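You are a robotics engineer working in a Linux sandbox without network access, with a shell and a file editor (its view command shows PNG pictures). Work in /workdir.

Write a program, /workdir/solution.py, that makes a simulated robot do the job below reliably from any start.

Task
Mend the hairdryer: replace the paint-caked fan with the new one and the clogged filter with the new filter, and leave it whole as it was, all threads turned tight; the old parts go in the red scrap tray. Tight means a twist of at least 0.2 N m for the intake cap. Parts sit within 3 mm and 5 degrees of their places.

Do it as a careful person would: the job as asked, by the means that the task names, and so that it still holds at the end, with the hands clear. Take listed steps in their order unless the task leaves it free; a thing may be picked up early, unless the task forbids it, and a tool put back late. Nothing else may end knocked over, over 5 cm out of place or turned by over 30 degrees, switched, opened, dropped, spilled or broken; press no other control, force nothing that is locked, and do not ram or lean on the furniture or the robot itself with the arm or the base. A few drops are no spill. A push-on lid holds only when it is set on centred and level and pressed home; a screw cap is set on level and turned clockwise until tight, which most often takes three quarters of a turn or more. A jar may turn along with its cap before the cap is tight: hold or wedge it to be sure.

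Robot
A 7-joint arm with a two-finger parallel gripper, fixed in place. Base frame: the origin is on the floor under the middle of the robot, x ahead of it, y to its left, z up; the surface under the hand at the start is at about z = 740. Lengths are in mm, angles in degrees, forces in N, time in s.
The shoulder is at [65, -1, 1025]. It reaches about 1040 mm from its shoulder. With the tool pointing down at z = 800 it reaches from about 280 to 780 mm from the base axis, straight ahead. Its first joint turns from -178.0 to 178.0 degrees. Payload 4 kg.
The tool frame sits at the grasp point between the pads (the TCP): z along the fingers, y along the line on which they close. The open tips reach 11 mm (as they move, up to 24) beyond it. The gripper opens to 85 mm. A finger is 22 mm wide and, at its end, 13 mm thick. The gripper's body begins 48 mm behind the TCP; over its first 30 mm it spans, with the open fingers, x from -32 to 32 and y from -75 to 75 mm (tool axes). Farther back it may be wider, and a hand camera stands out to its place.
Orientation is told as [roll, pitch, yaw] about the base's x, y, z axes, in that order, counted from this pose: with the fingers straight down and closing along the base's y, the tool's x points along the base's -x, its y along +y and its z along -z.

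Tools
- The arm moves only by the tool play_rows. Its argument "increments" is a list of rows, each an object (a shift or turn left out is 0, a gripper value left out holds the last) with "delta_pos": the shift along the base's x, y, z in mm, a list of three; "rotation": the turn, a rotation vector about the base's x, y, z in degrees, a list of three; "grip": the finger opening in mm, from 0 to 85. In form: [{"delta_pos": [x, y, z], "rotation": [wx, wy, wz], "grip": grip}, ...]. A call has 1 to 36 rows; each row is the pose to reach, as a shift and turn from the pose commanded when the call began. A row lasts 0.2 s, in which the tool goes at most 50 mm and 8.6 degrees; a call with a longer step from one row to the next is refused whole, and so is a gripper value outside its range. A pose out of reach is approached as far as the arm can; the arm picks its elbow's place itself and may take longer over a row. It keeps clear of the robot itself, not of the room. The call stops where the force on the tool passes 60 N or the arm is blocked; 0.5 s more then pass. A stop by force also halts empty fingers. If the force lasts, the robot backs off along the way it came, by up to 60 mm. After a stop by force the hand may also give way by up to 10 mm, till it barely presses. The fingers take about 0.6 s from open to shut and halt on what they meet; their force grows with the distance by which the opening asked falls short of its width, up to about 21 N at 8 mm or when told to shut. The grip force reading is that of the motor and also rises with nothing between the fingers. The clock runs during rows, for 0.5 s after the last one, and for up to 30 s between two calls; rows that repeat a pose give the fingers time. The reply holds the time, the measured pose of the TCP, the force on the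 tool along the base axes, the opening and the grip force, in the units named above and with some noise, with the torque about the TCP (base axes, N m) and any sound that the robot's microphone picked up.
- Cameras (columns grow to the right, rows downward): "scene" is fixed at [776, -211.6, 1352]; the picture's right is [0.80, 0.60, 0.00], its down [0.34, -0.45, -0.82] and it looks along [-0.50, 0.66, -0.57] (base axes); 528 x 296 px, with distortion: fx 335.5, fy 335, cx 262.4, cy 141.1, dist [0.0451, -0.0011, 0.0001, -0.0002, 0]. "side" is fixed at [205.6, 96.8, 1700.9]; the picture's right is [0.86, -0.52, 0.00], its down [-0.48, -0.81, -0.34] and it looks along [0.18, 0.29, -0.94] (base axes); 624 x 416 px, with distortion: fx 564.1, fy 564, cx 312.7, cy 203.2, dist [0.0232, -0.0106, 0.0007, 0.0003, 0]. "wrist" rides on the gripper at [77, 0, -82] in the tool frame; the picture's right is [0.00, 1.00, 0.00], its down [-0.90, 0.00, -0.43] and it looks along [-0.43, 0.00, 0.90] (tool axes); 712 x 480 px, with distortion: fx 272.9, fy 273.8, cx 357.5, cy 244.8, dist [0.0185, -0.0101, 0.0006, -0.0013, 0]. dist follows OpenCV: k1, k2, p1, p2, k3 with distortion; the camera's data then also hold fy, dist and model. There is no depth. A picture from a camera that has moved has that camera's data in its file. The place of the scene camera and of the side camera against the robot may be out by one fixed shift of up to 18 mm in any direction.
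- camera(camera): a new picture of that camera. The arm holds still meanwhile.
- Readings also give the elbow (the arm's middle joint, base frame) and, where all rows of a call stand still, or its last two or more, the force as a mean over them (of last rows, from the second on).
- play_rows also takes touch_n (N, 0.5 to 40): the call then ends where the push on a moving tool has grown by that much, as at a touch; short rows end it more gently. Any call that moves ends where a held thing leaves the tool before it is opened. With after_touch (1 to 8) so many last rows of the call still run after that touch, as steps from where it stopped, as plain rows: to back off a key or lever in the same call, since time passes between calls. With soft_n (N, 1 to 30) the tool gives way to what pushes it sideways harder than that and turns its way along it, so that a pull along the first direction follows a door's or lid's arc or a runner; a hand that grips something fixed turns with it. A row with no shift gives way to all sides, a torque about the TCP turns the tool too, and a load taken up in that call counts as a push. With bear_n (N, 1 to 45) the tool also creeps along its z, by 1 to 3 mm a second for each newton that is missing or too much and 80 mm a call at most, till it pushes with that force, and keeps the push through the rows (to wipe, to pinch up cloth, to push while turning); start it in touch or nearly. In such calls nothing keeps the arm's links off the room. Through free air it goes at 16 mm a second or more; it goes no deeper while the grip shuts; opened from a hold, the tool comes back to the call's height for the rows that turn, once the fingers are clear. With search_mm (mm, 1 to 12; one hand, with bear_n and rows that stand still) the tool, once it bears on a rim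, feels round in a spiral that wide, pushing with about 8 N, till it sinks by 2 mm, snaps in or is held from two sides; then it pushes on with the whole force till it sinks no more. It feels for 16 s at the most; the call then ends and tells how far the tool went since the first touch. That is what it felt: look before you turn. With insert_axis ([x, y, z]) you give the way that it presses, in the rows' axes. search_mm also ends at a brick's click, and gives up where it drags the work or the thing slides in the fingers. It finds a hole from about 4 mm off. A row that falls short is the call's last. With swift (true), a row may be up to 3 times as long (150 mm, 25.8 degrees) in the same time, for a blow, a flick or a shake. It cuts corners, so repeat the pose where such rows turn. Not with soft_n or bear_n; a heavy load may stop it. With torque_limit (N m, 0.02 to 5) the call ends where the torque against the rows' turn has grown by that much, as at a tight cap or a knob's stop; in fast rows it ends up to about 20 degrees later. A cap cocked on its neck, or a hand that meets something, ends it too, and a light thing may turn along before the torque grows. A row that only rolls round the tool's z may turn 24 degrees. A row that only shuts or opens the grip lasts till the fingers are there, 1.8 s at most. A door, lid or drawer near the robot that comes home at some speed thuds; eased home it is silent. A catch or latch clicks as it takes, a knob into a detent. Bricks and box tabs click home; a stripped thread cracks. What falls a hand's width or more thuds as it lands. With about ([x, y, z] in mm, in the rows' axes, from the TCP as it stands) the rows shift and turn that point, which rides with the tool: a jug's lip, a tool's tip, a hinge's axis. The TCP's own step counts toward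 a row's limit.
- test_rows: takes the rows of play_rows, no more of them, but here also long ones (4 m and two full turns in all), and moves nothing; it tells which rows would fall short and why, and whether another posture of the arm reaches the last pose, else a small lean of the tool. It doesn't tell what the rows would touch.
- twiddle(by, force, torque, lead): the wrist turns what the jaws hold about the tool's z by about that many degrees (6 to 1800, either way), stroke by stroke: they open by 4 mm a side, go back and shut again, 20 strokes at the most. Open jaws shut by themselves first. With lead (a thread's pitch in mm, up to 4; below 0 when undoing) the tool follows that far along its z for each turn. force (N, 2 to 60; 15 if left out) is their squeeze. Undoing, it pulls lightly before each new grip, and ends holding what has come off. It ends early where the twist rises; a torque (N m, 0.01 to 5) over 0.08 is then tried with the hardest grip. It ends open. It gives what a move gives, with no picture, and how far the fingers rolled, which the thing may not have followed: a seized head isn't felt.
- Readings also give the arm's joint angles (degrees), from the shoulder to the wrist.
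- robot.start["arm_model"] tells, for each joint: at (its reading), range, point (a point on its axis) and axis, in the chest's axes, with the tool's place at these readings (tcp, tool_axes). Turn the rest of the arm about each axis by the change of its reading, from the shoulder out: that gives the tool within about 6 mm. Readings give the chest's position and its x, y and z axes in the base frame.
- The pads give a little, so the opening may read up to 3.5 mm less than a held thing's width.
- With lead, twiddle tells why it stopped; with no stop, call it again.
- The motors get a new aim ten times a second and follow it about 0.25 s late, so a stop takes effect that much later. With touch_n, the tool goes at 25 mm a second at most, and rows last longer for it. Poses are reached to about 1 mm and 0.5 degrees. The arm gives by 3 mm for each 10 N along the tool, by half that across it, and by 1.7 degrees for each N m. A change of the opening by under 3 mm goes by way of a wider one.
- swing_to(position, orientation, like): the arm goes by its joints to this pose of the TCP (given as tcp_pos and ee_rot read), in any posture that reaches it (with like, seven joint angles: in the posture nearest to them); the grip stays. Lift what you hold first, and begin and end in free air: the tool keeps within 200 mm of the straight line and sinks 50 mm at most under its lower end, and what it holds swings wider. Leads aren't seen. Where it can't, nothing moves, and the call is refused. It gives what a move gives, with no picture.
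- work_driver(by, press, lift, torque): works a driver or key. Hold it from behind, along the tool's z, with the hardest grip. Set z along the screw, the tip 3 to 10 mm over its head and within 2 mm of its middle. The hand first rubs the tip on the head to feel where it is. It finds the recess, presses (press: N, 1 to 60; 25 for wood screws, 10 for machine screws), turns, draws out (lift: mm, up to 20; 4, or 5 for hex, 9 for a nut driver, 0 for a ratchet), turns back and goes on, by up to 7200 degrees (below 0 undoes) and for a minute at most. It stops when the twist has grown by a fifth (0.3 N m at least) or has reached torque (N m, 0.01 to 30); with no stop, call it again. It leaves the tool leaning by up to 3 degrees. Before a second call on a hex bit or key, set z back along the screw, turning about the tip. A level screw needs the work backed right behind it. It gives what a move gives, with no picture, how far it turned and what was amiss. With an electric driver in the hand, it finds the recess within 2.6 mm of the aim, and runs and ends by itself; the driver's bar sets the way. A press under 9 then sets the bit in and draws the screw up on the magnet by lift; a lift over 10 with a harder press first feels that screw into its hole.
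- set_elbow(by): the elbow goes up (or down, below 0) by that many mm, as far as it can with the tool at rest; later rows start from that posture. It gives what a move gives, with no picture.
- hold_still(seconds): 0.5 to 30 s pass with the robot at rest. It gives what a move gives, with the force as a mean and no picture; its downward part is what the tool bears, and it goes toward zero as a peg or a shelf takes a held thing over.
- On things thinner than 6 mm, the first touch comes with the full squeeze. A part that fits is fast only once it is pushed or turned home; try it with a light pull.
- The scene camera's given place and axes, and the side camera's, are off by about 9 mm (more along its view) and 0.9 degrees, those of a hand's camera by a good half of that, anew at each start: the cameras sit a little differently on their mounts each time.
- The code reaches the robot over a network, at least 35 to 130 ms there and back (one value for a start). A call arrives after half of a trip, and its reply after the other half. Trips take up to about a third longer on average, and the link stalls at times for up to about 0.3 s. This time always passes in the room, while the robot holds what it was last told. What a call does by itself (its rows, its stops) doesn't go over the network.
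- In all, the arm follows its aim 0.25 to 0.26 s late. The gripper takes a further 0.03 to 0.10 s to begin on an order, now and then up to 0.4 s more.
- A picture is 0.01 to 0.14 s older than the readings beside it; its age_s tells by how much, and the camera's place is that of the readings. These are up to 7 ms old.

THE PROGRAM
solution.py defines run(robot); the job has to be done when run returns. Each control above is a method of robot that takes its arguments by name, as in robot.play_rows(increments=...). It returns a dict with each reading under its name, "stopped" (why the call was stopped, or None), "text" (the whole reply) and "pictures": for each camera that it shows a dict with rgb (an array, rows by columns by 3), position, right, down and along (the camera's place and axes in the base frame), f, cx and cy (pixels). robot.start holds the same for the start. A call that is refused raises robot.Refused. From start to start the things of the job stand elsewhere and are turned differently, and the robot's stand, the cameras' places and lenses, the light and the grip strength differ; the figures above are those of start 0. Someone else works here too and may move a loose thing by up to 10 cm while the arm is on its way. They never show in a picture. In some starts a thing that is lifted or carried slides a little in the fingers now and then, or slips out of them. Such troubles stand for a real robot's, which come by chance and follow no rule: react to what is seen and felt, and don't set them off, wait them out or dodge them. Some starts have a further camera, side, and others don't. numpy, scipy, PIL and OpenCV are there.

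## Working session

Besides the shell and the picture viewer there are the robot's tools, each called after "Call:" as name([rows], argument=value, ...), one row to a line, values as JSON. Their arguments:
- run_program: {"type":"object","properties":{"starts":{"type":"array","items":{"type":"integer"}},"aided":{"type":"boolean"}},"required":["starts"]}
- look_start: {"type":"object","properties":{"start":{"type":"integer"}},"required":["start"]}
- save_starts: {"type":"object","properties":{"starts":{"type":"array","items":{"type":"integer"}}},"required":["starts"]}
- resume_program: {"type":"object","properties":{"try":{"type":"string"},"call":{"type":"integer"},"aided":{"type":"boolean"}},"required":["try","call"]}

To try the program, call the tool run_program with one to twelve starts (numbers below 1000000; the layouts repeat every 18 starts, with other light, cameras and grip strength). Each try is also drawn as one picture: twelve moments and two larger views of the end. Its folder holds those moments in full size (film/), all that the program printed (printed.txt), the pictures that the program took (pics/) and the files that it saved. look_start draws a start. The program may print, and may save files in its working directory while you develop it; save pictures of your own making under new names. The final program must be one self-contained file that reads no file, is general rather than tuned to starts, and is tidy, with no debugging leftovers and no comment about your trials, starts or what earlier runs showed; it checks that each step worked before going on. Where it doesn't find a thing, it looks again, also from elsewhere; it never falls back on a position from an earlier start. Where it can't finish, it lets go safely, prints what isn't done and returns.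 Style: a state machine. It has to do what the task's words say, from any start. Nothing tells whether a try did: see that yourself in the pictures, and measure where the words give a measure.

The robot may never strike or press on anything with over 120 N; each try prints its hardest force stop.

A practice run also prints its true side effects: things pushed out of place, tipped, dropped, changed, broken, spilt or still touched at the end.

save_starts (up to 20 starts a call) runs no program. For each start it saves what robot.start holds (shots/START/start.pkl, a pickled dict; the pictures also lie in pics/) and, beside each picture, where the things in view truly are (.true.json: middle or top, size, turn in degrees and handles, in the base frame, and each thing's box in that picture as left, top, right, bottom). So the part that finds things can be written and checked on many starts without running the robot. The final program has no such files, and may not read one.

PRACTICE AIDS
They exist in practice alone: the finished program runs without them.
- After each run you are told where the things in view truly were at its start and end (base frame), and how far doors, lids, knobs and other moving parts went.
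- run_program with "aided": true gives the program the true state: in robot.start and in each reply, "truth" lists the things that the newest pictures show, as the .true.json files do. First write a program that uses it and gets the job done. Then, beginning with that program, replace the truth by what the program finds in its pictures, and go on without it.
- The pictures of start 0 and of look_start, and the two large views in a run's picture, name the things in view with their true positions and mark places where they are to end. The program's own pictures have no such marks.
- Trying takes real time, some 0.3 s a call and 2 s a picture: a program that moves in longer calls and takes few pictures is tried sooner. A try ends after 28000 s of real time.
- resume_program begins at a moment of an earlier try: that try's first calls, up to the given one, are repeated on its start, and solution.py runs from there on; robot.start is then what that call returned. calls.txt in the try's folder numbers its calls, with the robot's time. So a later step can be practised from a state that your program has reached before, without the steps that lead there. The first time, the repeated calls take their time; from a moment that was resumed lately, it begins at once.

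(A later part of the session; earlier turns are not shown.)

View /workdir/pics/m_scene0.png

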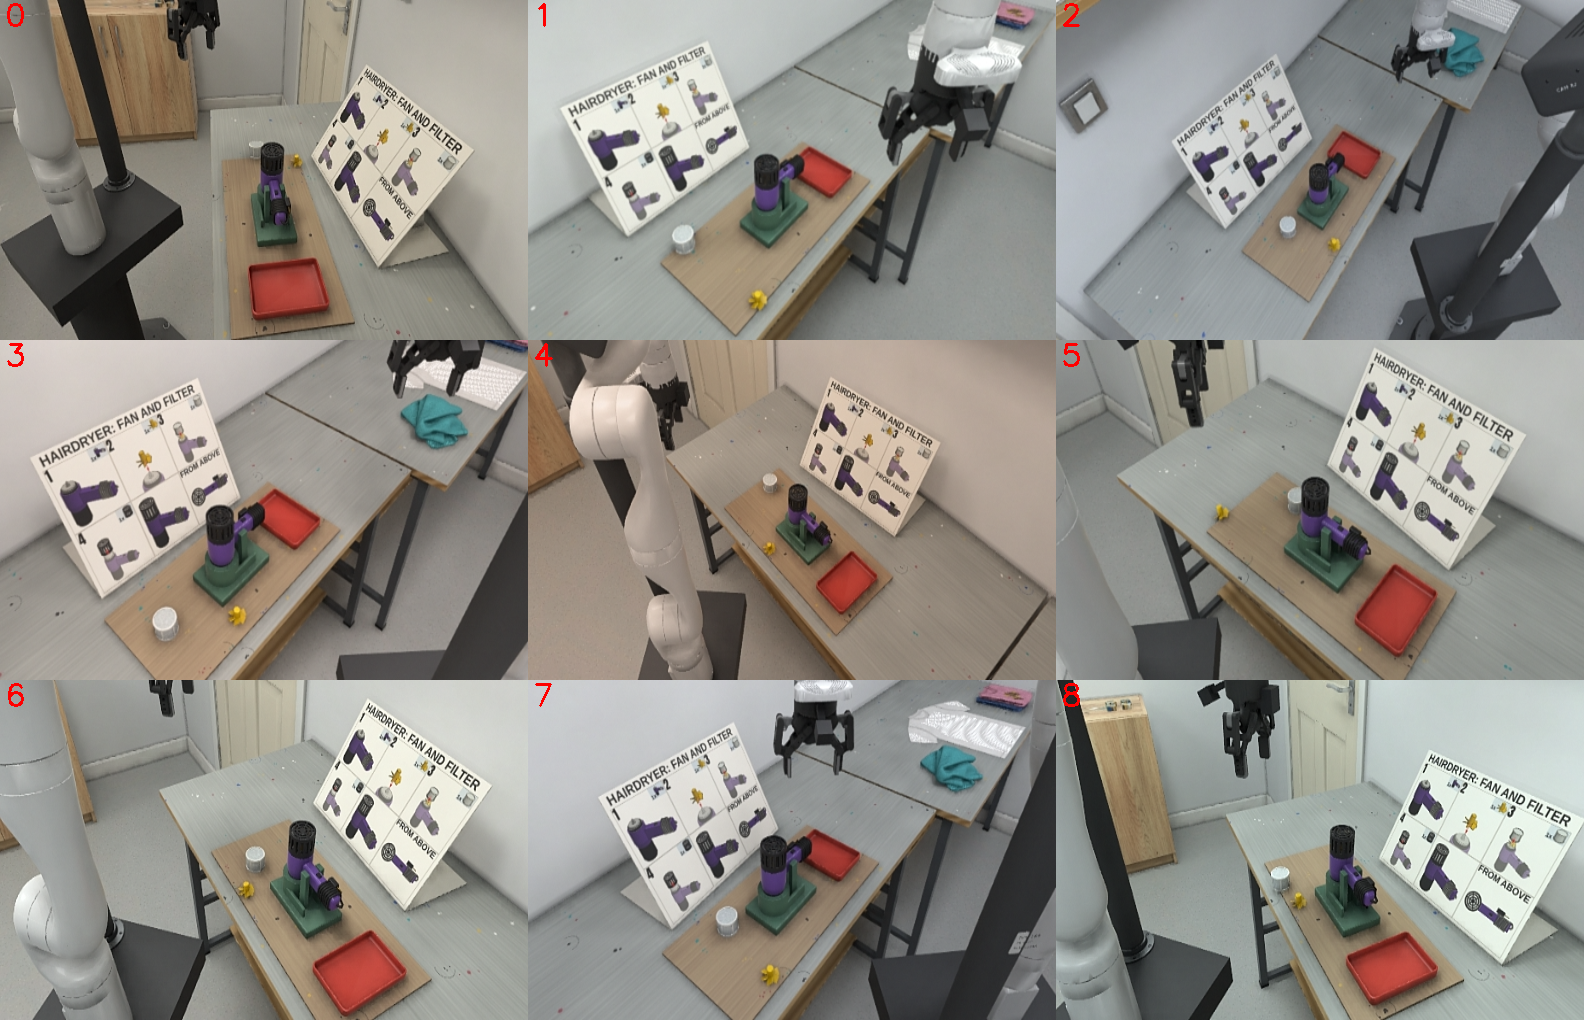

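View /workdir/pics/m_side0.png

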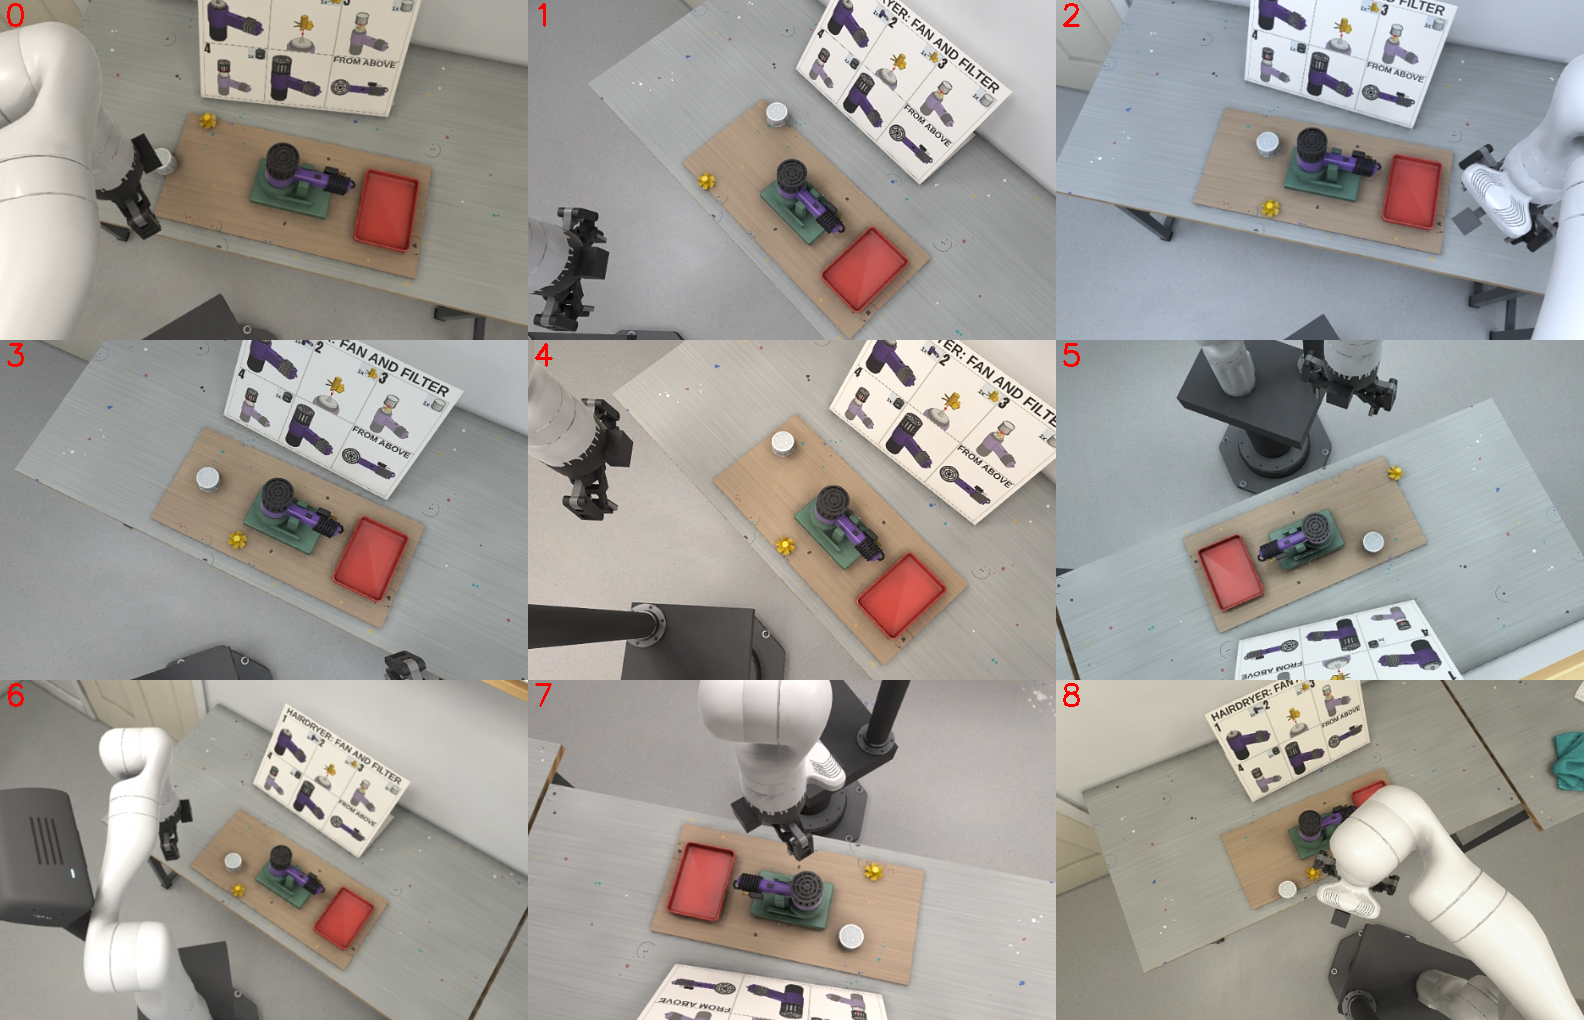

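View /workdir/pics/m_wrist1.png

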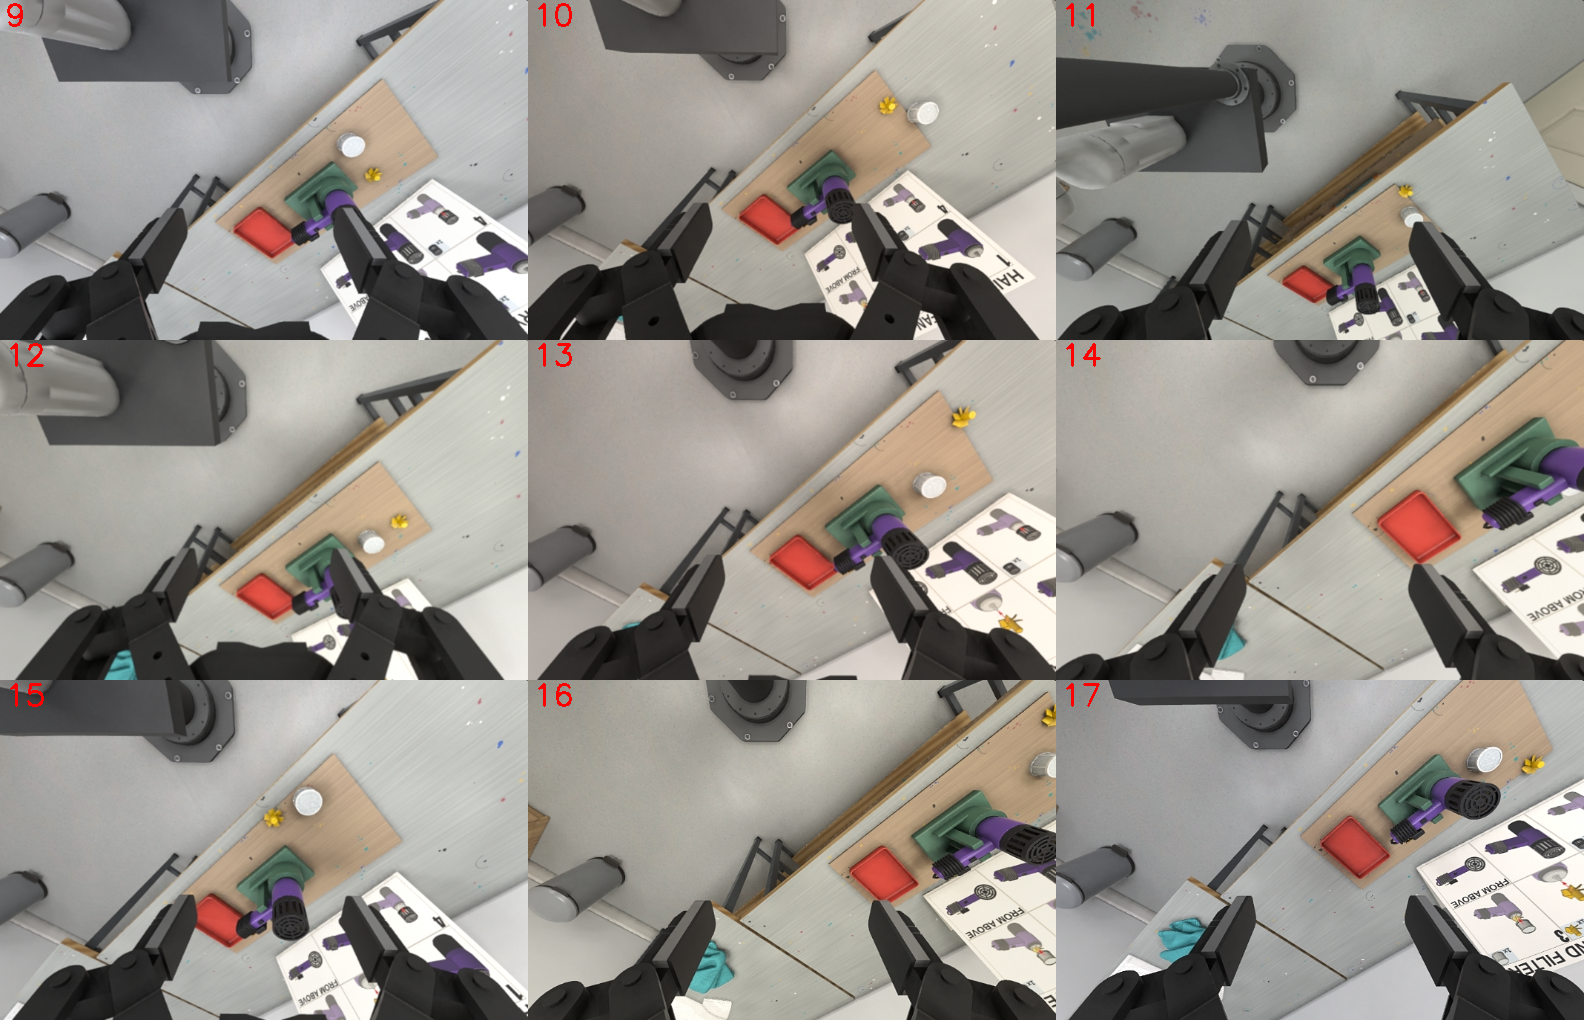

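```bash
cd /workdir; mkdir -p dev; cat > dev/lib.py <<'E'
import numpy as np, cv2, pickle, json
from scipy.spatial.transform import Rotation as Rot
R0=np.diag([-1.,1.,-1.])
def rpy(r,p,y): return Rot.from_euler('xyz',[r,p,y],degrees=True).as_matrix()@R0
def rv(v): return Rot.from_rotvec(v,degrees=True).as_matrix()
class A:
    def __init__(s,robot):
        s.r=robot; s.last=robot.start; s.n=0; s.truth={}; s.log=[]
        s.take(robot.start,'start')
    def take(s,rep,tag=''):
        if 'tcp_pos' in rep:
            s.last=rep
            s.p=np.array(rep['tcp_pos'],float); s.R=rpy(*rep['ee_rot'])
        for t in rep.get('truth',[]) or []: s.truth[t['name']]=t
        if 'tcp_pos' in rep:
            print(f"[{tag}] t={rep['clock']} p={rep['tcp_pos']} r={rep['ee_rot']} F={rep['force']} T={rep['wrist_torque']} w={rep['gripper_width']} ff={rep['finger_force']} j={rep['joint angles']} stop={rep['stopped']} pics={list(rep.get('pictures',{}))}")
        known=('clock','tcp_pos','ee_rot','force:','wrist_torque','gripper_width','finger_force','joint angles','elbow','chest')
        for l in rep['text'].split('\n'):
            if not l.startswith(known): print('     >',l)
        return rep
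    def play(s,rows,tag='',**k): return s.take(s.r.play_rows(increments=rows,**k),tag)
    def go(s,p=None,R=None,grip=None,step=35,astep=8,tag='go',hold=0,**k):
        p=s.p if p is None else np.array(p,float); R=s.R if R is None else R
        while True:
            d=p-s.p; w=Rot.from_matrix(R@s.R.T).as_rotvec(degrees=True)
            n=int(max(1,np.ceil(np.linalg.norm(d)/step),np.ceil(np.linalg.norm(w)/astep)))
            m=min(n,36-hold)
            rows=[{'delta_pos':(d*i/n).tolist(),'rotation':(w*i/n).tolist()} for i in range(1,m+1)]
            rows+=[dict(rows[-1]) for _ in range(hold)]
            if grip is not None:
                for r in rows: r['grip']=grip
            rep=s.play(rows,tag,**k)
            if m==n or rep['stopped']: return rep
    def grip(s,g,n=1): return s.play([{'grip':g}]*n,'grip')
    def pic(s,name,cam='wrist'):
        rep=s.r.camera(camera=cam); s.take(rep,'cam '+name)
        P=rep['pictures'][cam]
        pickle.dump({'pic':P,'p':s.p,'R':s.R,'truth':rep.get('truth'),'w':s.last['gripper_width']},open(f'{name}.pkl','wb'))
        cv2.imwrite(f'{name}.png',P['rgb'][:,:,::-1])
        return P
    def T(s,n): 
        t=s.truth[n]; return np.array(t.get('centre',t.get('top')),float)
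def cam_pose(target,dist,az,tilt):
    """tool pose so that camera looks at the target; az = yaw; tilt = extra pitch of tool"""
    R=rv([0,0,az])@rv([0,-tilt,0])@R0
    c=np.array(target)-dist*(R@np.array([-.43,0,.903]))
    return c-R@np.array([77,0,-82.]),R
E
cat > dev/e1.py <<'E'
def run(robot):
    a=A(robot)
    print({k:type(v) for k,v in robot.start.items()})
    print(robot.start['truth'])
    cap=a.T('intake cap')
    u=np.array([1,1,0])/2**.5; v=np.array([1,-1,0])/2**.5
    a.go([a.p[0],a.p[1],1100])
    leaf=np.array([cap[0]+196,cap[1]+176,873])
    for i,off in enumerate([-90,90]):
        p,R=cam_pose(leaf+v*off+[0,0,10],230,40,20); a.go(p,R); a.pic(f'leaf{i}')
    a.go([cap[0],cap[1],1050],rpy(0,0,0))
    for i,yaw in enumerate([0,-90]):
        a.go([cap[0],cap[1],965],rpy(0,0,yaw)); a.pic(f'cap{i}')
    a.go([cap[0],cap[1],1000],rpy(0,0,0))
    for n in ['new fan','new filter']:
        c=a.T(n)
        a.go([c[0],c[1],1000]); a.go([c[0],c[1],815]); a.pic(n.replace(' ','_')); a.go([c[0],c[1],1000])
E
cat dev/lib.py dev/e1.py > solution.py
```

```text
(no output)
```

Call:
run_program(starts=[0], aided=true)

```text
start 0: the program ran to its end; ended at 26 s after 19 calls; force stops 0; side effects: none; picture: runs/003_start0/film.png
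truly, at the start (base frame, mm): new fan middle [325.0, 561.0, 759.0], turned -1.0 degrees; new filter middle [195.0, 518.0, 762.0], turned -135.0 degrees; intake cap middle [379.0, 346.0, 901.0], turned -45.0 degrees; clogged filter middle [379.0, 346.0, 903.0], turned -45.0 degrees; red scrap tray top [536.0, 189.0, 750.0], turned -45.0 degrees; travel hairdryer middle [415.0, 310.0, 833.0], turned -45.0 degrees; iron holder middle [398.0, 327.0, 803.0], turned -45.0 degrees; repair board middle [402.0, 324.0, 743.0], turned -45.0 degrees
truly, at the end (base frame, mm): new fan middle [325.0, 561.0, 759.0], turned -1.0 degrees; new filter middle [195.0, 518.0, 762.0], turned -135.0 degrees; intake cap middle [379.0, 346.0, 901.0], turned -45.0 degrees; clogged filter middle [379.0, 346.0, 903.0], turned -45.0 degrees; red scrap tray top [536.0, 189.0, 750.0], turned -45.0 degrees; travel hairdryer middle [415.0, 310.0, 833.0], turned -45.0 degrees; iron holder middle [398.0, 327.0, 803.0], turned -45.0 degrees; repair board middle [402.0, 324.0, 743.0], turned -45.0 degrees; hairdryer leaflet middle [566.0, 572.0, 873.0], turned -38.0 degrees
urn about the tool's z of: [360.0, -20.0]
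     > taken
[go] t=7.9 p=[378.1, 345.8, 1048.2] r=[0.1, -0.3, -0.2] F=[0.0, -0.2, 0.6] T=[0.0, 0.01, 0.01] w=85.2 ff=0.0 j=[37.0, 23.3, -16.0, 77.7, 6.6, 79.6, 126.9] stop=None pics=[]
     > joints allow a turn about the tool's z of: [360.0, -90.0]
[go] t=9.1 p=[378.5, 345.7, 965.9] r=[-0.2, 0.1, 0.0] F=[0.6, -0.6, 0.3] T=[-0.04, -0.01, -0.01] w=85.2 ff=0.1 j=[37.8, 26.9, -14.2, 87.7, 7.0, 66.5, 126.6] stop=None pics=[]
     > joints allow a turn about the tool's z of: [360.0, -100.0]
     > taken
[go] t=12.3 p=[380.7, 344.5, 965.0] r=[-0.1, 0.0, -90.1] F=[0.2, 0.7, 0.2] T=[-0.01, 0.0, -0.02] w=85.2 ff=0.1 j=[51.1, 25.9, 6.4, 88.4, -3.1, 65.9, 45.8] stop=None pics=[]
     > joints allow a turn about the tool's z of: [270.0, -190.0]
     > taken
[go] t=15.4 p=[379.1, 345.3, 1000.8] r=[0.3, -0.1, 0.1] F=[-0.2, -0.5, 0.1] T=[0.03, 0.01, 0.03] w=85.2 ff=0.1 j=[37.6, 24.7, -14.3, 84.2, 6.1, 71.5, 127.7] stop=None pics=[]
     > joints allow a turn about the tool's z of: [360.0, -100.0]
[go] t=17.4 p=[323.9, 562.4, 999.6] r=[0.2, -0.2, -0.1] F=[0.8, -0.6, 0.8] T=[-0.01, 0.04, -0.02] w=85.2 ff=0.1 j=[59.7, 47.5, -14.6, 44.0, 10.8, 89.3, 110.1] stop=None pics=[]
     > joints allow a turn about the tool's z of: [310.0, -70.0]
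[go] t=19.2 p=[325.6, 561.0, 815.0] r=[0.3, -0.1, 0.0] F=[0.5, 0.0, 0.8] T=[-0.02, 0.07, 0.06] w=85.2 ff=0.0 j=[58.7, 55.1, -12.9, 63.3, 11.9, 62.4, 108.3] stop=None pics=[]
     > joints allow a turn about the tool's z of: [320.0, -80.0]
     > taken
[go] t=21.2 p=[323.8, 559.9, 999.4] r=[0.4, -0.1, 0.0] F=[0.1, 0.0, -0.6] T=[-0.02, 0.0, 0.0] w=85.2 ff=0.0 j=[59.8, 46.8, -13.4, 45.2, 9.6, 88.5, 110.7] stop=None pics=[]
     > joints allow a turn about the tool's z of: [310.0, -70.0]
[go] t=22.6 p=[194.2, 517.8, 1001.1] r=[0.4, -0.3, 0.0] F=[0.1, -0.4, 0.0] T=[0.03, 0.0, 0.02] w=85.2 ff=0.1 j=[66.7, 33.6, -16.0, 69.8, 9.3, 77.4, 97.8] stop=None pics=[]
     > joints allow a turn about the tool's z of: [310.0, -100.0]
[go] t=24.4 p=[196.9, 517.8, 816.0] r=[0.3, -0.1, 0.0] F=[1.0, 0.5, -0.4] T=[0.0, -0.01, 0.0] w=85.2 ff=0.0 j=[67.8, 45.0, -12.6, 85.5, 11.6, 50.5, 95.9] stop=None pics=[]
     > joints allow a turn about the tool's z of: [320.0, -110.0]
     > taken
[go] t=26.3 p=[194.8, 519.4, 998.6] r=[0.4, -0.1, 0.0] F=[-0.3, 0.1, -0.3] T=[-0.02, 0.03, 0.02] w=85.2 ff=0.1 j=[67.2, 33.8, -14.8, 69.8, 8.4, 77.0, 98.5] stop=None pics=[]
     > joints allow a turn about the tool's z of: [310.0, -100.0]
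```

```bash
cd /workdir/runs/003_start0; ls -R . | head -70; head -30 printed.txt; cat calls.txt; ls /workdir
```

```text
.:
calls.txt
cap0.pkl
cap0.png
cap1.pkl
cap1.png
film
film.png
leaf0.pkl
leaf0.png
leaf1.pkl
leaf1.png
new_fan.pkl
new_fan.png
new_filter.pkl
new_filter.png
pics
printed.txt
solution.py

./film:
00_0s.png
01_0s.png
02_6s.png
03_6s.png
04_12s.png
05_12s.png
06_17s.png
07_17s.png
08_23s.png
09_23s.png
10_26s.png
11_26s.png

./pics:
000_scene.json
000_scene.png
000_side.json
000_side.png
000_wrist.json
000_wrist.png
003_wrist.json
003_wrist.png
006_wrist.json
006_wrist.png
009_wrist.json
009_wrist.png
012_wrist.json
012_wrist.png
017_wrist.json
017_wrist.png
022_wrist.json
022_wrist.png
[start] t=0.0 p=[142.1, 348.3, 1089.1] r=[0.0, 0.0, 0.0] F=[0.4, -0.1, 0.4] T=[0.03, 0.01, -0.03] w=85.2 ff=0.0 j=[75.1, 6.4, -1.6, 91.7, 0.2, 81.9, 103.3] stop=None pics=['scene', 'wrist', 'side']
{'stopped': <class 'NoneType'>, 'text': <class 'str'>, 'clock': <class 'float'>, 'tcp_pos': <class 'list'>, 'ee_rot': <class 'list'>, 'force': <class 'list'>, 'wrist_torque': <class 'list'>, 'gripper_width': <class 'float'>, 'finger_force': <class 'float'>, 'joint angles': <class 'list'>, 'elbow': <class 'list'>, 'chest position': <class 'list'>, 'chest axes': <class 'list'>, 'truth': <class 'list'>, 'pictures': <class 'dict'>, 'arm_model': <class 'dict'>}
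[{'name': 'new fan', 'centre': [325.0, 561.0, 759.0], 'size': [38.0, 39.0, 26.0], 'yaw': -1.0, 'tilt': 0, 'foot_top_z': [746.0, 772.0]}, {'name': 'new filter', 'centre': [195.0, 518.0, 762.0], 'size': [48.0, 48.0, 37.0], 'yaw': -135.0, 'tilt': 10, 'foot_top_z': [740.0, 785.0]}, {'name': 'intake cap', 'centre': [379.0, 346.0, 901.0], 'size': [58.0, 58.0, 49.0], 'yaw': -45.0, 'tilt': 2, 'foot_top_z': [876.0, 926.0]}, {'name': 'clogged filter', 'centre': [379.0, 346.0, 903.0], 'size': [48.0, 48.0, 37.0], 'yaw': -45.0, 'tilt': 2, 'foot_top_z': [884.0, 922.0]}, {'name': 'red scrap tray', 'top': [536.0, 189.0, 750.0], 'size': [100.0, 150.0], 'yaw': -45.0}, {'name': 'travel hairdryer', 'centre': [415.0, 310.0, 833.0], 'size': [164.0, 58.0, 133.0], 'yaw': -45.0, 'tilt': 2, 'foot_top_z': [765.0, 902.0]}, {'name': 'iron holder', 'centre': [398.0, 327.0, 803.0], 'size': [160.0, 100.0, 114.0], 'yaw': -45.0, 'tilt': 0, 'foot_top_z': [746.0, 860.0]}, {'name': 'repair board', 'centre': [402.0, 324.0, 743.0], 'size': [540.0, 250.0, 6.0], 'yaw': -45.0, 'tilt': 0, 'foot_top_z': [740.0, 746.0]}]
[go] t=0.8 p=[142.0, 348.2, 1100.3] r=[0.1, 0.0, 0.0] F=[-0.2, 0.4, 0.3] T=[-0.02, 0.02, 0.04] w=85.2 ff=0.1 j=[75.0, 6.2, -1.7, 89.9, 0.2, 83.8, 103.3] stop=None pics=[]
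     > joints allow a turn about the tool's z of: [280.0, -70.0]
[go] t=3.8 p=[463.2, 545.5, 993.0] r=[-0.1, -19.8, 40.1] F=[-0.4, -0.7, 0.8] T=[0.02, 0.01, -0.01] w=85.2 ff=0.1 j=[54.4, 39.9, -3.0, 61.7, 8.7, 59.6, 160.5] stop=None pics=[]
     > joints allow a turn about the tool's z of: [360.0, -30.0]
     > taken
[go] t=5.8 p=[589.7, 418.9, 994.6] r=[0.0, -19.9, 40.0] F=[-1.4, 1.1, 0.9] T=[-0.04, 0.01, -0.02] w=85.2 ff=0.0 j=[27.8, 40.5, -20.9, 63.2, 16.4, 58.8, 172.2] stop=None pics=[]
     > joints allow a turn about the tool's z of: [360.0, -20.0]
     > taken
[go] t=7.9 p=[378.1, 345.8, 1048.2] r=[0.1, -0.3, -0.2] F=[0.0, -0.2, 0.6] T=[0.0, 0.01, 0.01] w=85.2 ff=0.0 j=[37.0, 23.3, -16.0, 77.7, 6.6, 79.6, 126.9] stop=None pics=[]
     > joints allow a turn about the tool's z of: [360.0, -90.0]
[go] t=9.1 p=[378.5, 345.7, 965.9] r=[-0.2, 0.1, 0.0] F=[0.6, -0.6, 0.3] T=[-0.04, -0.01, -0.01] w=85.2 ff=0.1 j=[37.8, 26.9, -14.2, 87.7, 7.0, 66.5, 126.6] stop=None pics=[]
     > joints allow a turn about the tool's z of: [360.0, -100.0]
     > taken
[go] t=12.3 p=[380.7, 344.5, 965.0] r=[-0.1, 0.0, -90.1] F=[0.2, 0.7, 0.2] T=[-0.01, 0.0, -0.02] w=85.2 ff=0.1 j=[51.1, 25.9, 6.4, 88.4, -3.1, 65.9, 45.8] stop=None pics=[]
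     > joints allow a turn about the tool's z of: [270.0, -190.0]
     > taken
[go] t=15.4 p=[379.1, 345.3, 1000.8] r=[0.3, -0.1, 0.1] F=[-0.2, -0.5, 0.1] T=[0.03, 0.01, 0.03] w=85.2 ff=0.1 j=[37.6, 24.7, -14.3, 84.2, 6.1, 71.5, 127.7] stop=None pics=[]
     > joints allow a turn about the tool's z of: [360.0, -100.0]
[go] t=17.4 p=[323.9, 562.4, 999.6] r=[0.2, -0.2, -0.1] F=[0.8, -0.6, 0.8] T=[-0.01, 0.04, -0.02] w=85.2 ff=0.1 j=[59.7, 47.5, -14.6, 44.0, 10.8, 89.3, 110.1] stop=None pics=[]
     > joints allow a turn about the tool's z of: [310.0, -70.0]
[go] t=19.2 p=[325.6, 561.0, 815.0] r=[0.3, -0.1, 0.0] F=[0.5, 0.0, 0.8] T=[-0.02, 0.07, 0.06] w=85.2 ff=0.0 j=[58.7, 55.1, -12.9, 63.3, 11.9, 62.4, 108.3] stop=None pics=[]
     > joints allow a turn about the tool's z of: [320.0, -80.0]
     > taken
[go] t=21.2 p=[323.8, 559.9, 999.4] r=[0.4, -0.1, 0.0] F=[0.1, 0.0, -0.6] T=[-0.02, 0.0, 0.0] w=85.2 ff=0.0 j=[59.8, 46.8, -13.4, 45.2, 9.6, 88.5, 110.7] stop=None pics=[]
     > joints allow a turn about the tool's z of: [310.0, -70.0]
[go] t=22.6 p=[194.2, 517.8, 1001.1] r=[0.4, -0.3, 0.0] F=[0.1, -0.4, 0.0] T=[0.03, 0.0, 0.02] w=85.2 ff=0.1 j=[66.7, 33.6, -16.0, 69.8, 9.3, 77.4, 97.8] stop=None pics=[]
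     > joints allow a turn about the tool's z of: [310.0, -100.0]
1 0.8 s play_rows
2 3.8 s play_rows
3 3.9 s camera
4 5.8 s play_rows
5 5.9 s camera
6 7.9 s play_rows
7 9.1 s play_rows
8 9.2 s camera
9 12.3 s play_rows
10 12.3 s camera
11 15.4 s play_rows
12 17.4 s play_rows
13 19.2 s play_rows
14 19.3 s camera
15 21.2 s play_rows
16 22.6 s play_rows
17 24.4 s play_rows
18 24.5 s camera
19 26.3 s play_rows
dev
pics
runs
shots
solution.py
start0
tab.py
```

View /workdir/runs/003_start0/leaf0.png

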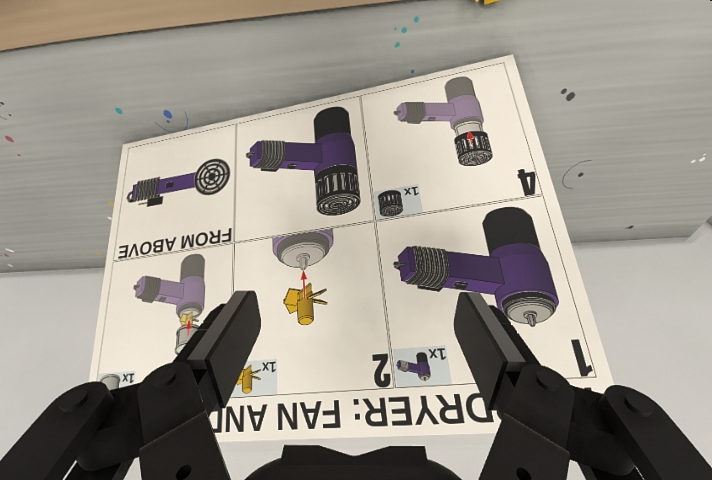

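View /workdir/runs/003_start0/leaf1.png

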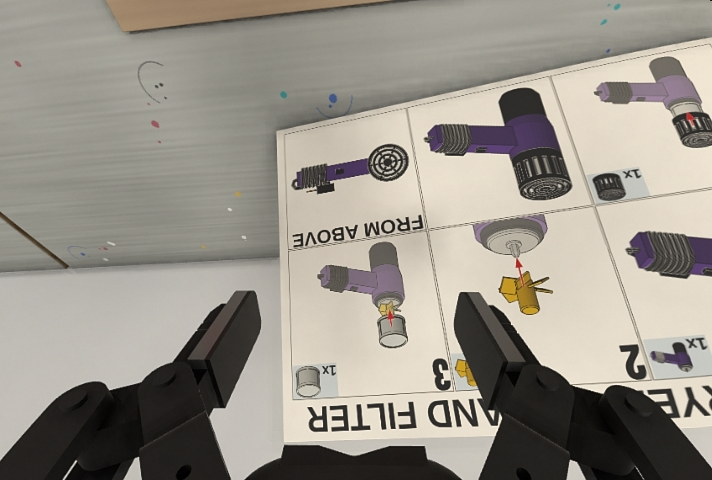

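View /workdir/runs/003_start0/cap0.png

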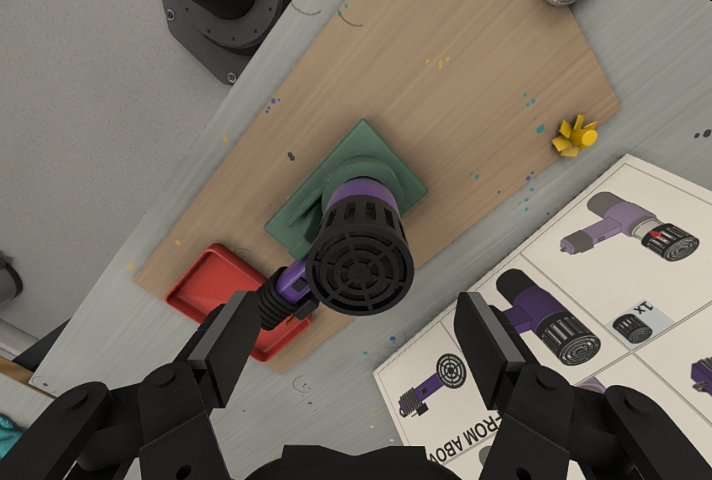

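View /workdir/runs/003_start0/new_fan.png

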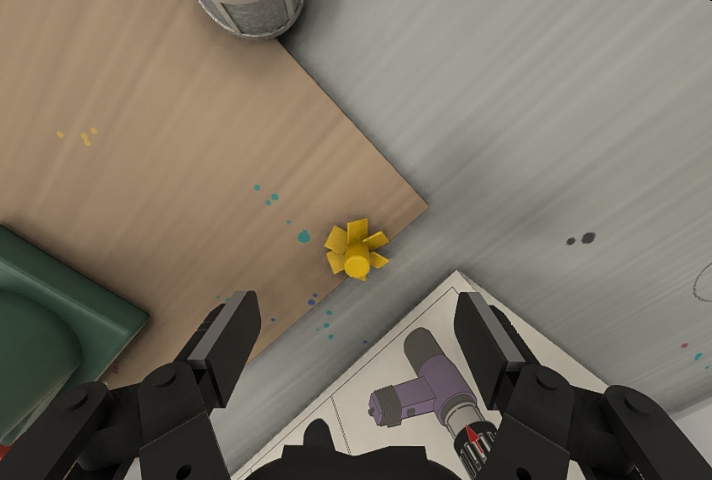

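View /workdir/runs/003_start0/new_filter.png

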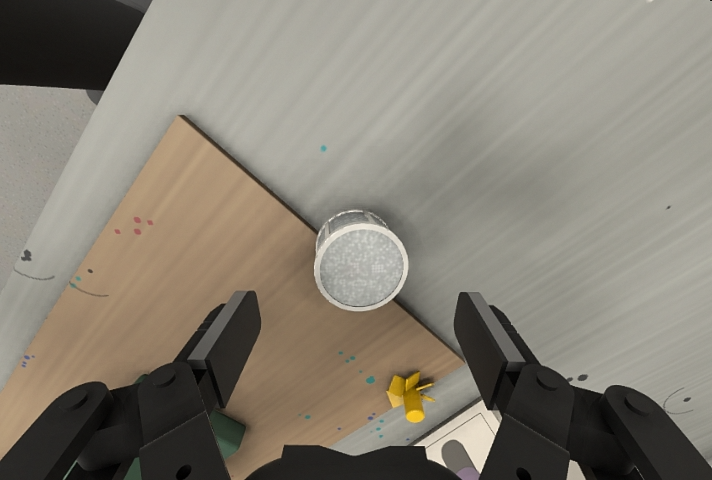

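```bash
cd /workdir/runs/003_start0; python3 -c "
import cv2,numpy as np
a=cv2.imread('leaf0.png');b=cv2.imread('leaf1.png')
def c(im,x,y,s=75): return cv2.resize(im[y-s:y+s,x-s:x+s][::-1,::-1],(600,600),interpolation=cv2.INTER_CUBIC)
cv2.imwrite('/workdir/pics/z.png',np.vstack([np.hstack([c(a,520,275),c(b,515,265)]),np.hstack([c(b,385,300,60),c(a,460,125,55)])]))"
```

```text
(no output)
```

View /workdir/pics/z.png

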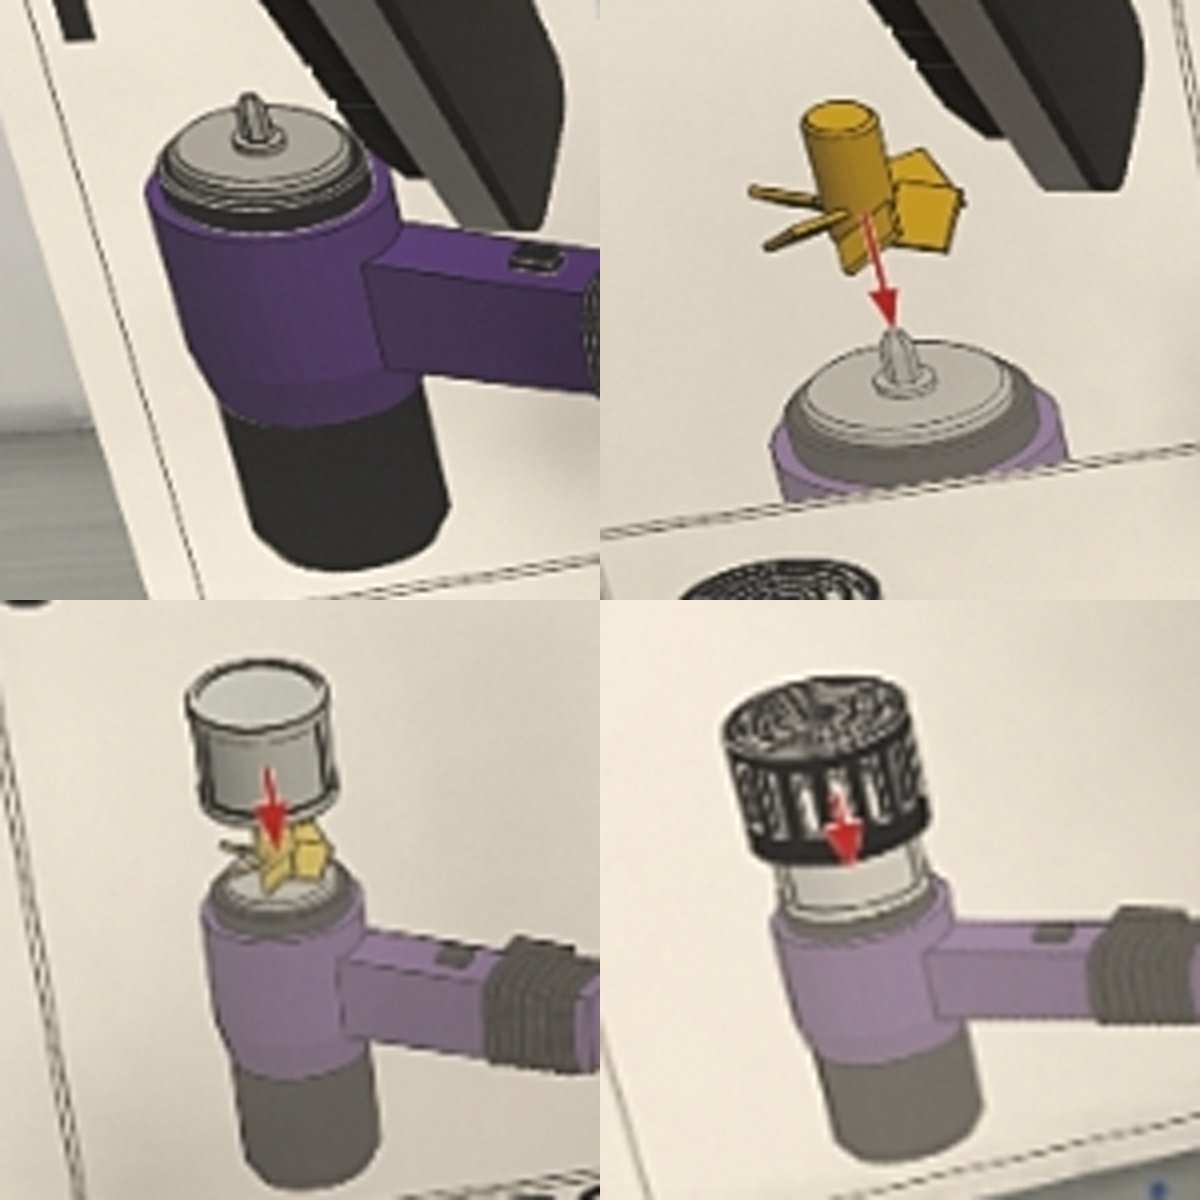

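```bash
cd /workdir; python3 - <<'E'
s=open('dev/lib.py').read()
s=s.replace("'elbow','chest')","'elbow','chest','joints allow','taken')")
s=s.replace("""j={rep['joint angles']} stop={rep['stopped']} pics={list(rep.get('pictures',{}))}")""","""j7={rep['joint angles'][6]} stop={rep['stopped']}")""")
s=s.replace("    def T(s,n):","""    def fine(s,p,R,**k):
        s.go(p,R,**k)
        for i in range(2):
            if np.linalg.norm(s.p-p)>.4: s.go(p,R,tag='fine')
    def tr(s,*names):
        rep=s.r.camera(camera='wrist')
        for t in rep['truth']:
            s.truth[t['name']]=t
            if any(n in t['name'] for n in names): print('      TRUE',t['name'],t.get('centre'),t['yaw'],t.get('tilt'),t.get('foot_top_z'),t['size'])
    def T(s,n):""")
open('dev/lib.py','w').write(s)
E
cat > dev/e2.py <<'E'
def run(robot):
    a=A(robot)
    cap=a.T('intake cap')
    u=np.array([1,1,0])/2**.5; v=np.array([1,-1,0])/2**.5
    tilt=rv(u*2)
    a.go([cap[0],cap[1],1000],rpy(0,0,0))
    # side views of the dryer
    p,R=cam_pose(cap+[0,0,-20],170,45,45); 
    a.go(p+[0,0,30],R); a.pic('side0')
    a.go([cap[0],cap[1],1000],rpy(0,0,0))
    a.go([cap[0],cap[1],970],tilt@rpy(0,0,-260+180))
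    a.go([cap[0],cap[1],970],tilt@rpy(0,0,-225))
    a.fine(np.array([cap[0]+.2,cap[1]-.2,910]),tilt@rpy(0,0,-225))
    a.pic('pre')
    a.grip(0); a.take(robot.hold_still(seconds=.5)); a.pic('gripped')
    ax=tilt@[0,0,1]
    for i in range(9):
        a.play([{'rotation':(ax*k*10).tolist(),'delta_pos':(ax*k*10/360*2).tolist()} for k in (1,2,3,3,3)],'turn')
        a.tr('cap','dryer')
E
cat dev/lib.py dev/e2.py > solution.py
```

```text
(no output)
```

Call:
run_program(starts=[0], aided=true)

```text
start 0: the program ran to its end; ended at 40 s after 31 calls; force stops 0; side effects: td cap is still touched; picture: runs/004_start0/film.png
truly, at the start (base frame, mm): new fan middle [325.0, 561.0, 759.0], turned -1.0 degrees; new filter middle [195.0, 518.0, 762.0], turned -135.0 degrees; intake cap middle [379.0, 346.0, 901.0], turned -45.0 degrees; clogged filter middle [379.0, 346.0, 903.0], turned -45.0 degrees; red scrap tray top [536.0, 189.0, 750.0], turned -45.0 degrees; travel hairdryer middle [415.0, 310.0, 833.0], turned -45.0 degrees; iron holder middle [398.0, 327.0, 803.0], turned -45.0 degrees; repair board middle [402.0, 324.0, 743.0], turned -45.0 degrees
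truly, at the end (base frame, mm): new fan middle [325.0, 561.0, 759.0], turned -1.0 degrees; new filter middle [195.0, 518.0, 762.0], turned -135.0 degrees; intake cap middle [379.0, 346.0, 903.0], turned -135.0 degrees; clogged filter middle [379.0, 346.0, 903.0], turned -44.0 degrees; red scrap tray top [536.0, 190.0, 750.0], turned -45.0 degrees; travel hairdryer middle [415.0, 311.0, 833.0], turned -44.0 degrees; iron holder middle [398.0, 328.0, 803.0], turned -45.0 degrees; repair board middle [402.0, 324.0, 743.0], turned -45.0 degrees; scrap tray middle [536.0, 190.0, 757.0], turned -45.0 degrees; hairdryer leaflet middle [566.0, 572.0, 873.0], turned -38.0 degrees
0, 346.0, 902.0] 75.0 2 [876.0, 927.0] [58.0, 58.0, 49.0]
      TRUE travel hairdryer [415.0, 311.0, 833.0] -44.0 2 [764.0, 903.0] [164.0, 58.0, 133.0]
      TRUE hairdryer leaflet [566.0, 572.0, 873.0] -38.0 0 [740.0, 1005.0] [420.0, 193.0, 265.0]
[turn] t=33.2 p=[378.6, 345.6, 911.8] r=[-1.0, 1.4, -75.1] F=[1.2, -2.5, 0.8] T=[-0.26, -0.14, 0.04] w=57.7 ff=20.5 j7=23.6 stop=None
     > mean force: [0.94, -1.88, 0.65]
      TRUE intake cap [378.0, 346.0, 902.0] 105.0 2 [877.0, 928.0] [58.0, 58.0, 49.0]
      TRUE travel hairdryer [415.0, 311.0, 833.0] -44.0 2 [764.0, 903.0] [164.0, 58.0, 133.0]
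      TRUE hairdryer leaflet [566.0, 572.0, 873.0] -38.0 0 [740.0, 1005.0] [420.0, 193.0, 265.0]
[turn] t=34.9 p=[378.3, 346.4, 912.2] r=[-0.1, 1.5, -44.9] F=[1.8, -1.8, -1.3] T=[-0.15, -0.16, -0.02] w=57.7 ff=20.6 j7=49.2 stop=None
     > mean force: [1.98, -1.93, -0.1]
      TRUE intake cap [378.0, 346.0, 902.0] 135.0 2 [877.0, 928.0] [58.0, 58.0, 49.0]
      TRUE travel hairdryer [415.0, 311.0, 834.0] -44.0 2 [765.0, 902.0] [164.0, 58.0, 133.0]
      TRUE hairdryer leaflet [566.0, 572.0, 873.0] -38.0 0 [740.0, 1005.0] [420.0, 193.0, 265.0]
[turn] t=36.6 p=[378.3, 346.5, 912.4] r=[0.6, 1.4, -14.8] F=[-0.5, -1.3, 2.7] T=[-0.17, -0.14, -0.02] w=57.7 ff=20.5 j7=75.2 stop=None
     > mean force: [0.82, -1.58, 1.98]
      TRUE intake cap [378.0, 346.0, 903.0] 165.0 2 [877.0, 928.0] [58.0, 58.0, 49.0]
      TRUE travel hairdryer [415.0, 311.0, 834.0] -44.0 2 [765.0, 902.0] [164.0, 58.0, 133.0]
      TRUE hairdryer leaflet [566.0, 572.0, 873.0] -38.0 0 [740.0, 1005.0] [420.0, 193.0, 265.0]
[turn] t=38.3 p=[378.5, 345.5, 912.4] r=[1.4, 0.7, 15.2] F=[1.2, -0.7, 0.4] T=[-0.13, -0.09, 0.0] w=57.7 ff=20.3 j7=101.6 stop=None
     > mean force: [0.81, -1.41, 0.24]
      TRUE intake cap [378.0, 346.0, 903.0] -165.0 2 [877.0, 928.0] [58.0, 58.0, 49.0]
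      TRUE travel hairdryer [415.0, 311.0, 833.0] -44.0 2 [764.0, 903.0] [164.0, 58.0, 133.0]
      TRUE hairdryer leaflet [566.0, 572.0, 873.0] -38.0 0 [740.0, 1005.0] [420.0, 193.0, 265.0]
[turn] t=40.0 p=[379.0, 345.8, 912.7] r=[1.5, 0.0, 45.2] F=[1.5, -2.6, 3.0] T=[-0.25, -0.14, 0.0] w=57.7 ff=20.4 j7=128.8 stop=None
     > mean force: [0.91, -2.06, 2.54]
      TRUE intake cap [379.0, 346.0, 903.0] -135.0 2 [878.0, 929.0] [58.0, 58.0, 49.0]
      TRUE travel hairdryer [415.0, 311.0, 833.0] -44.0 2 [764.0, 903.0] [164.0, 58.0, 133.0]
      TRUE hairdryer leaflet [566.0, 572.0, 873.0] -38.0 0 [740.0, 1005.0] [420.0, 193.0, 265.0]
```

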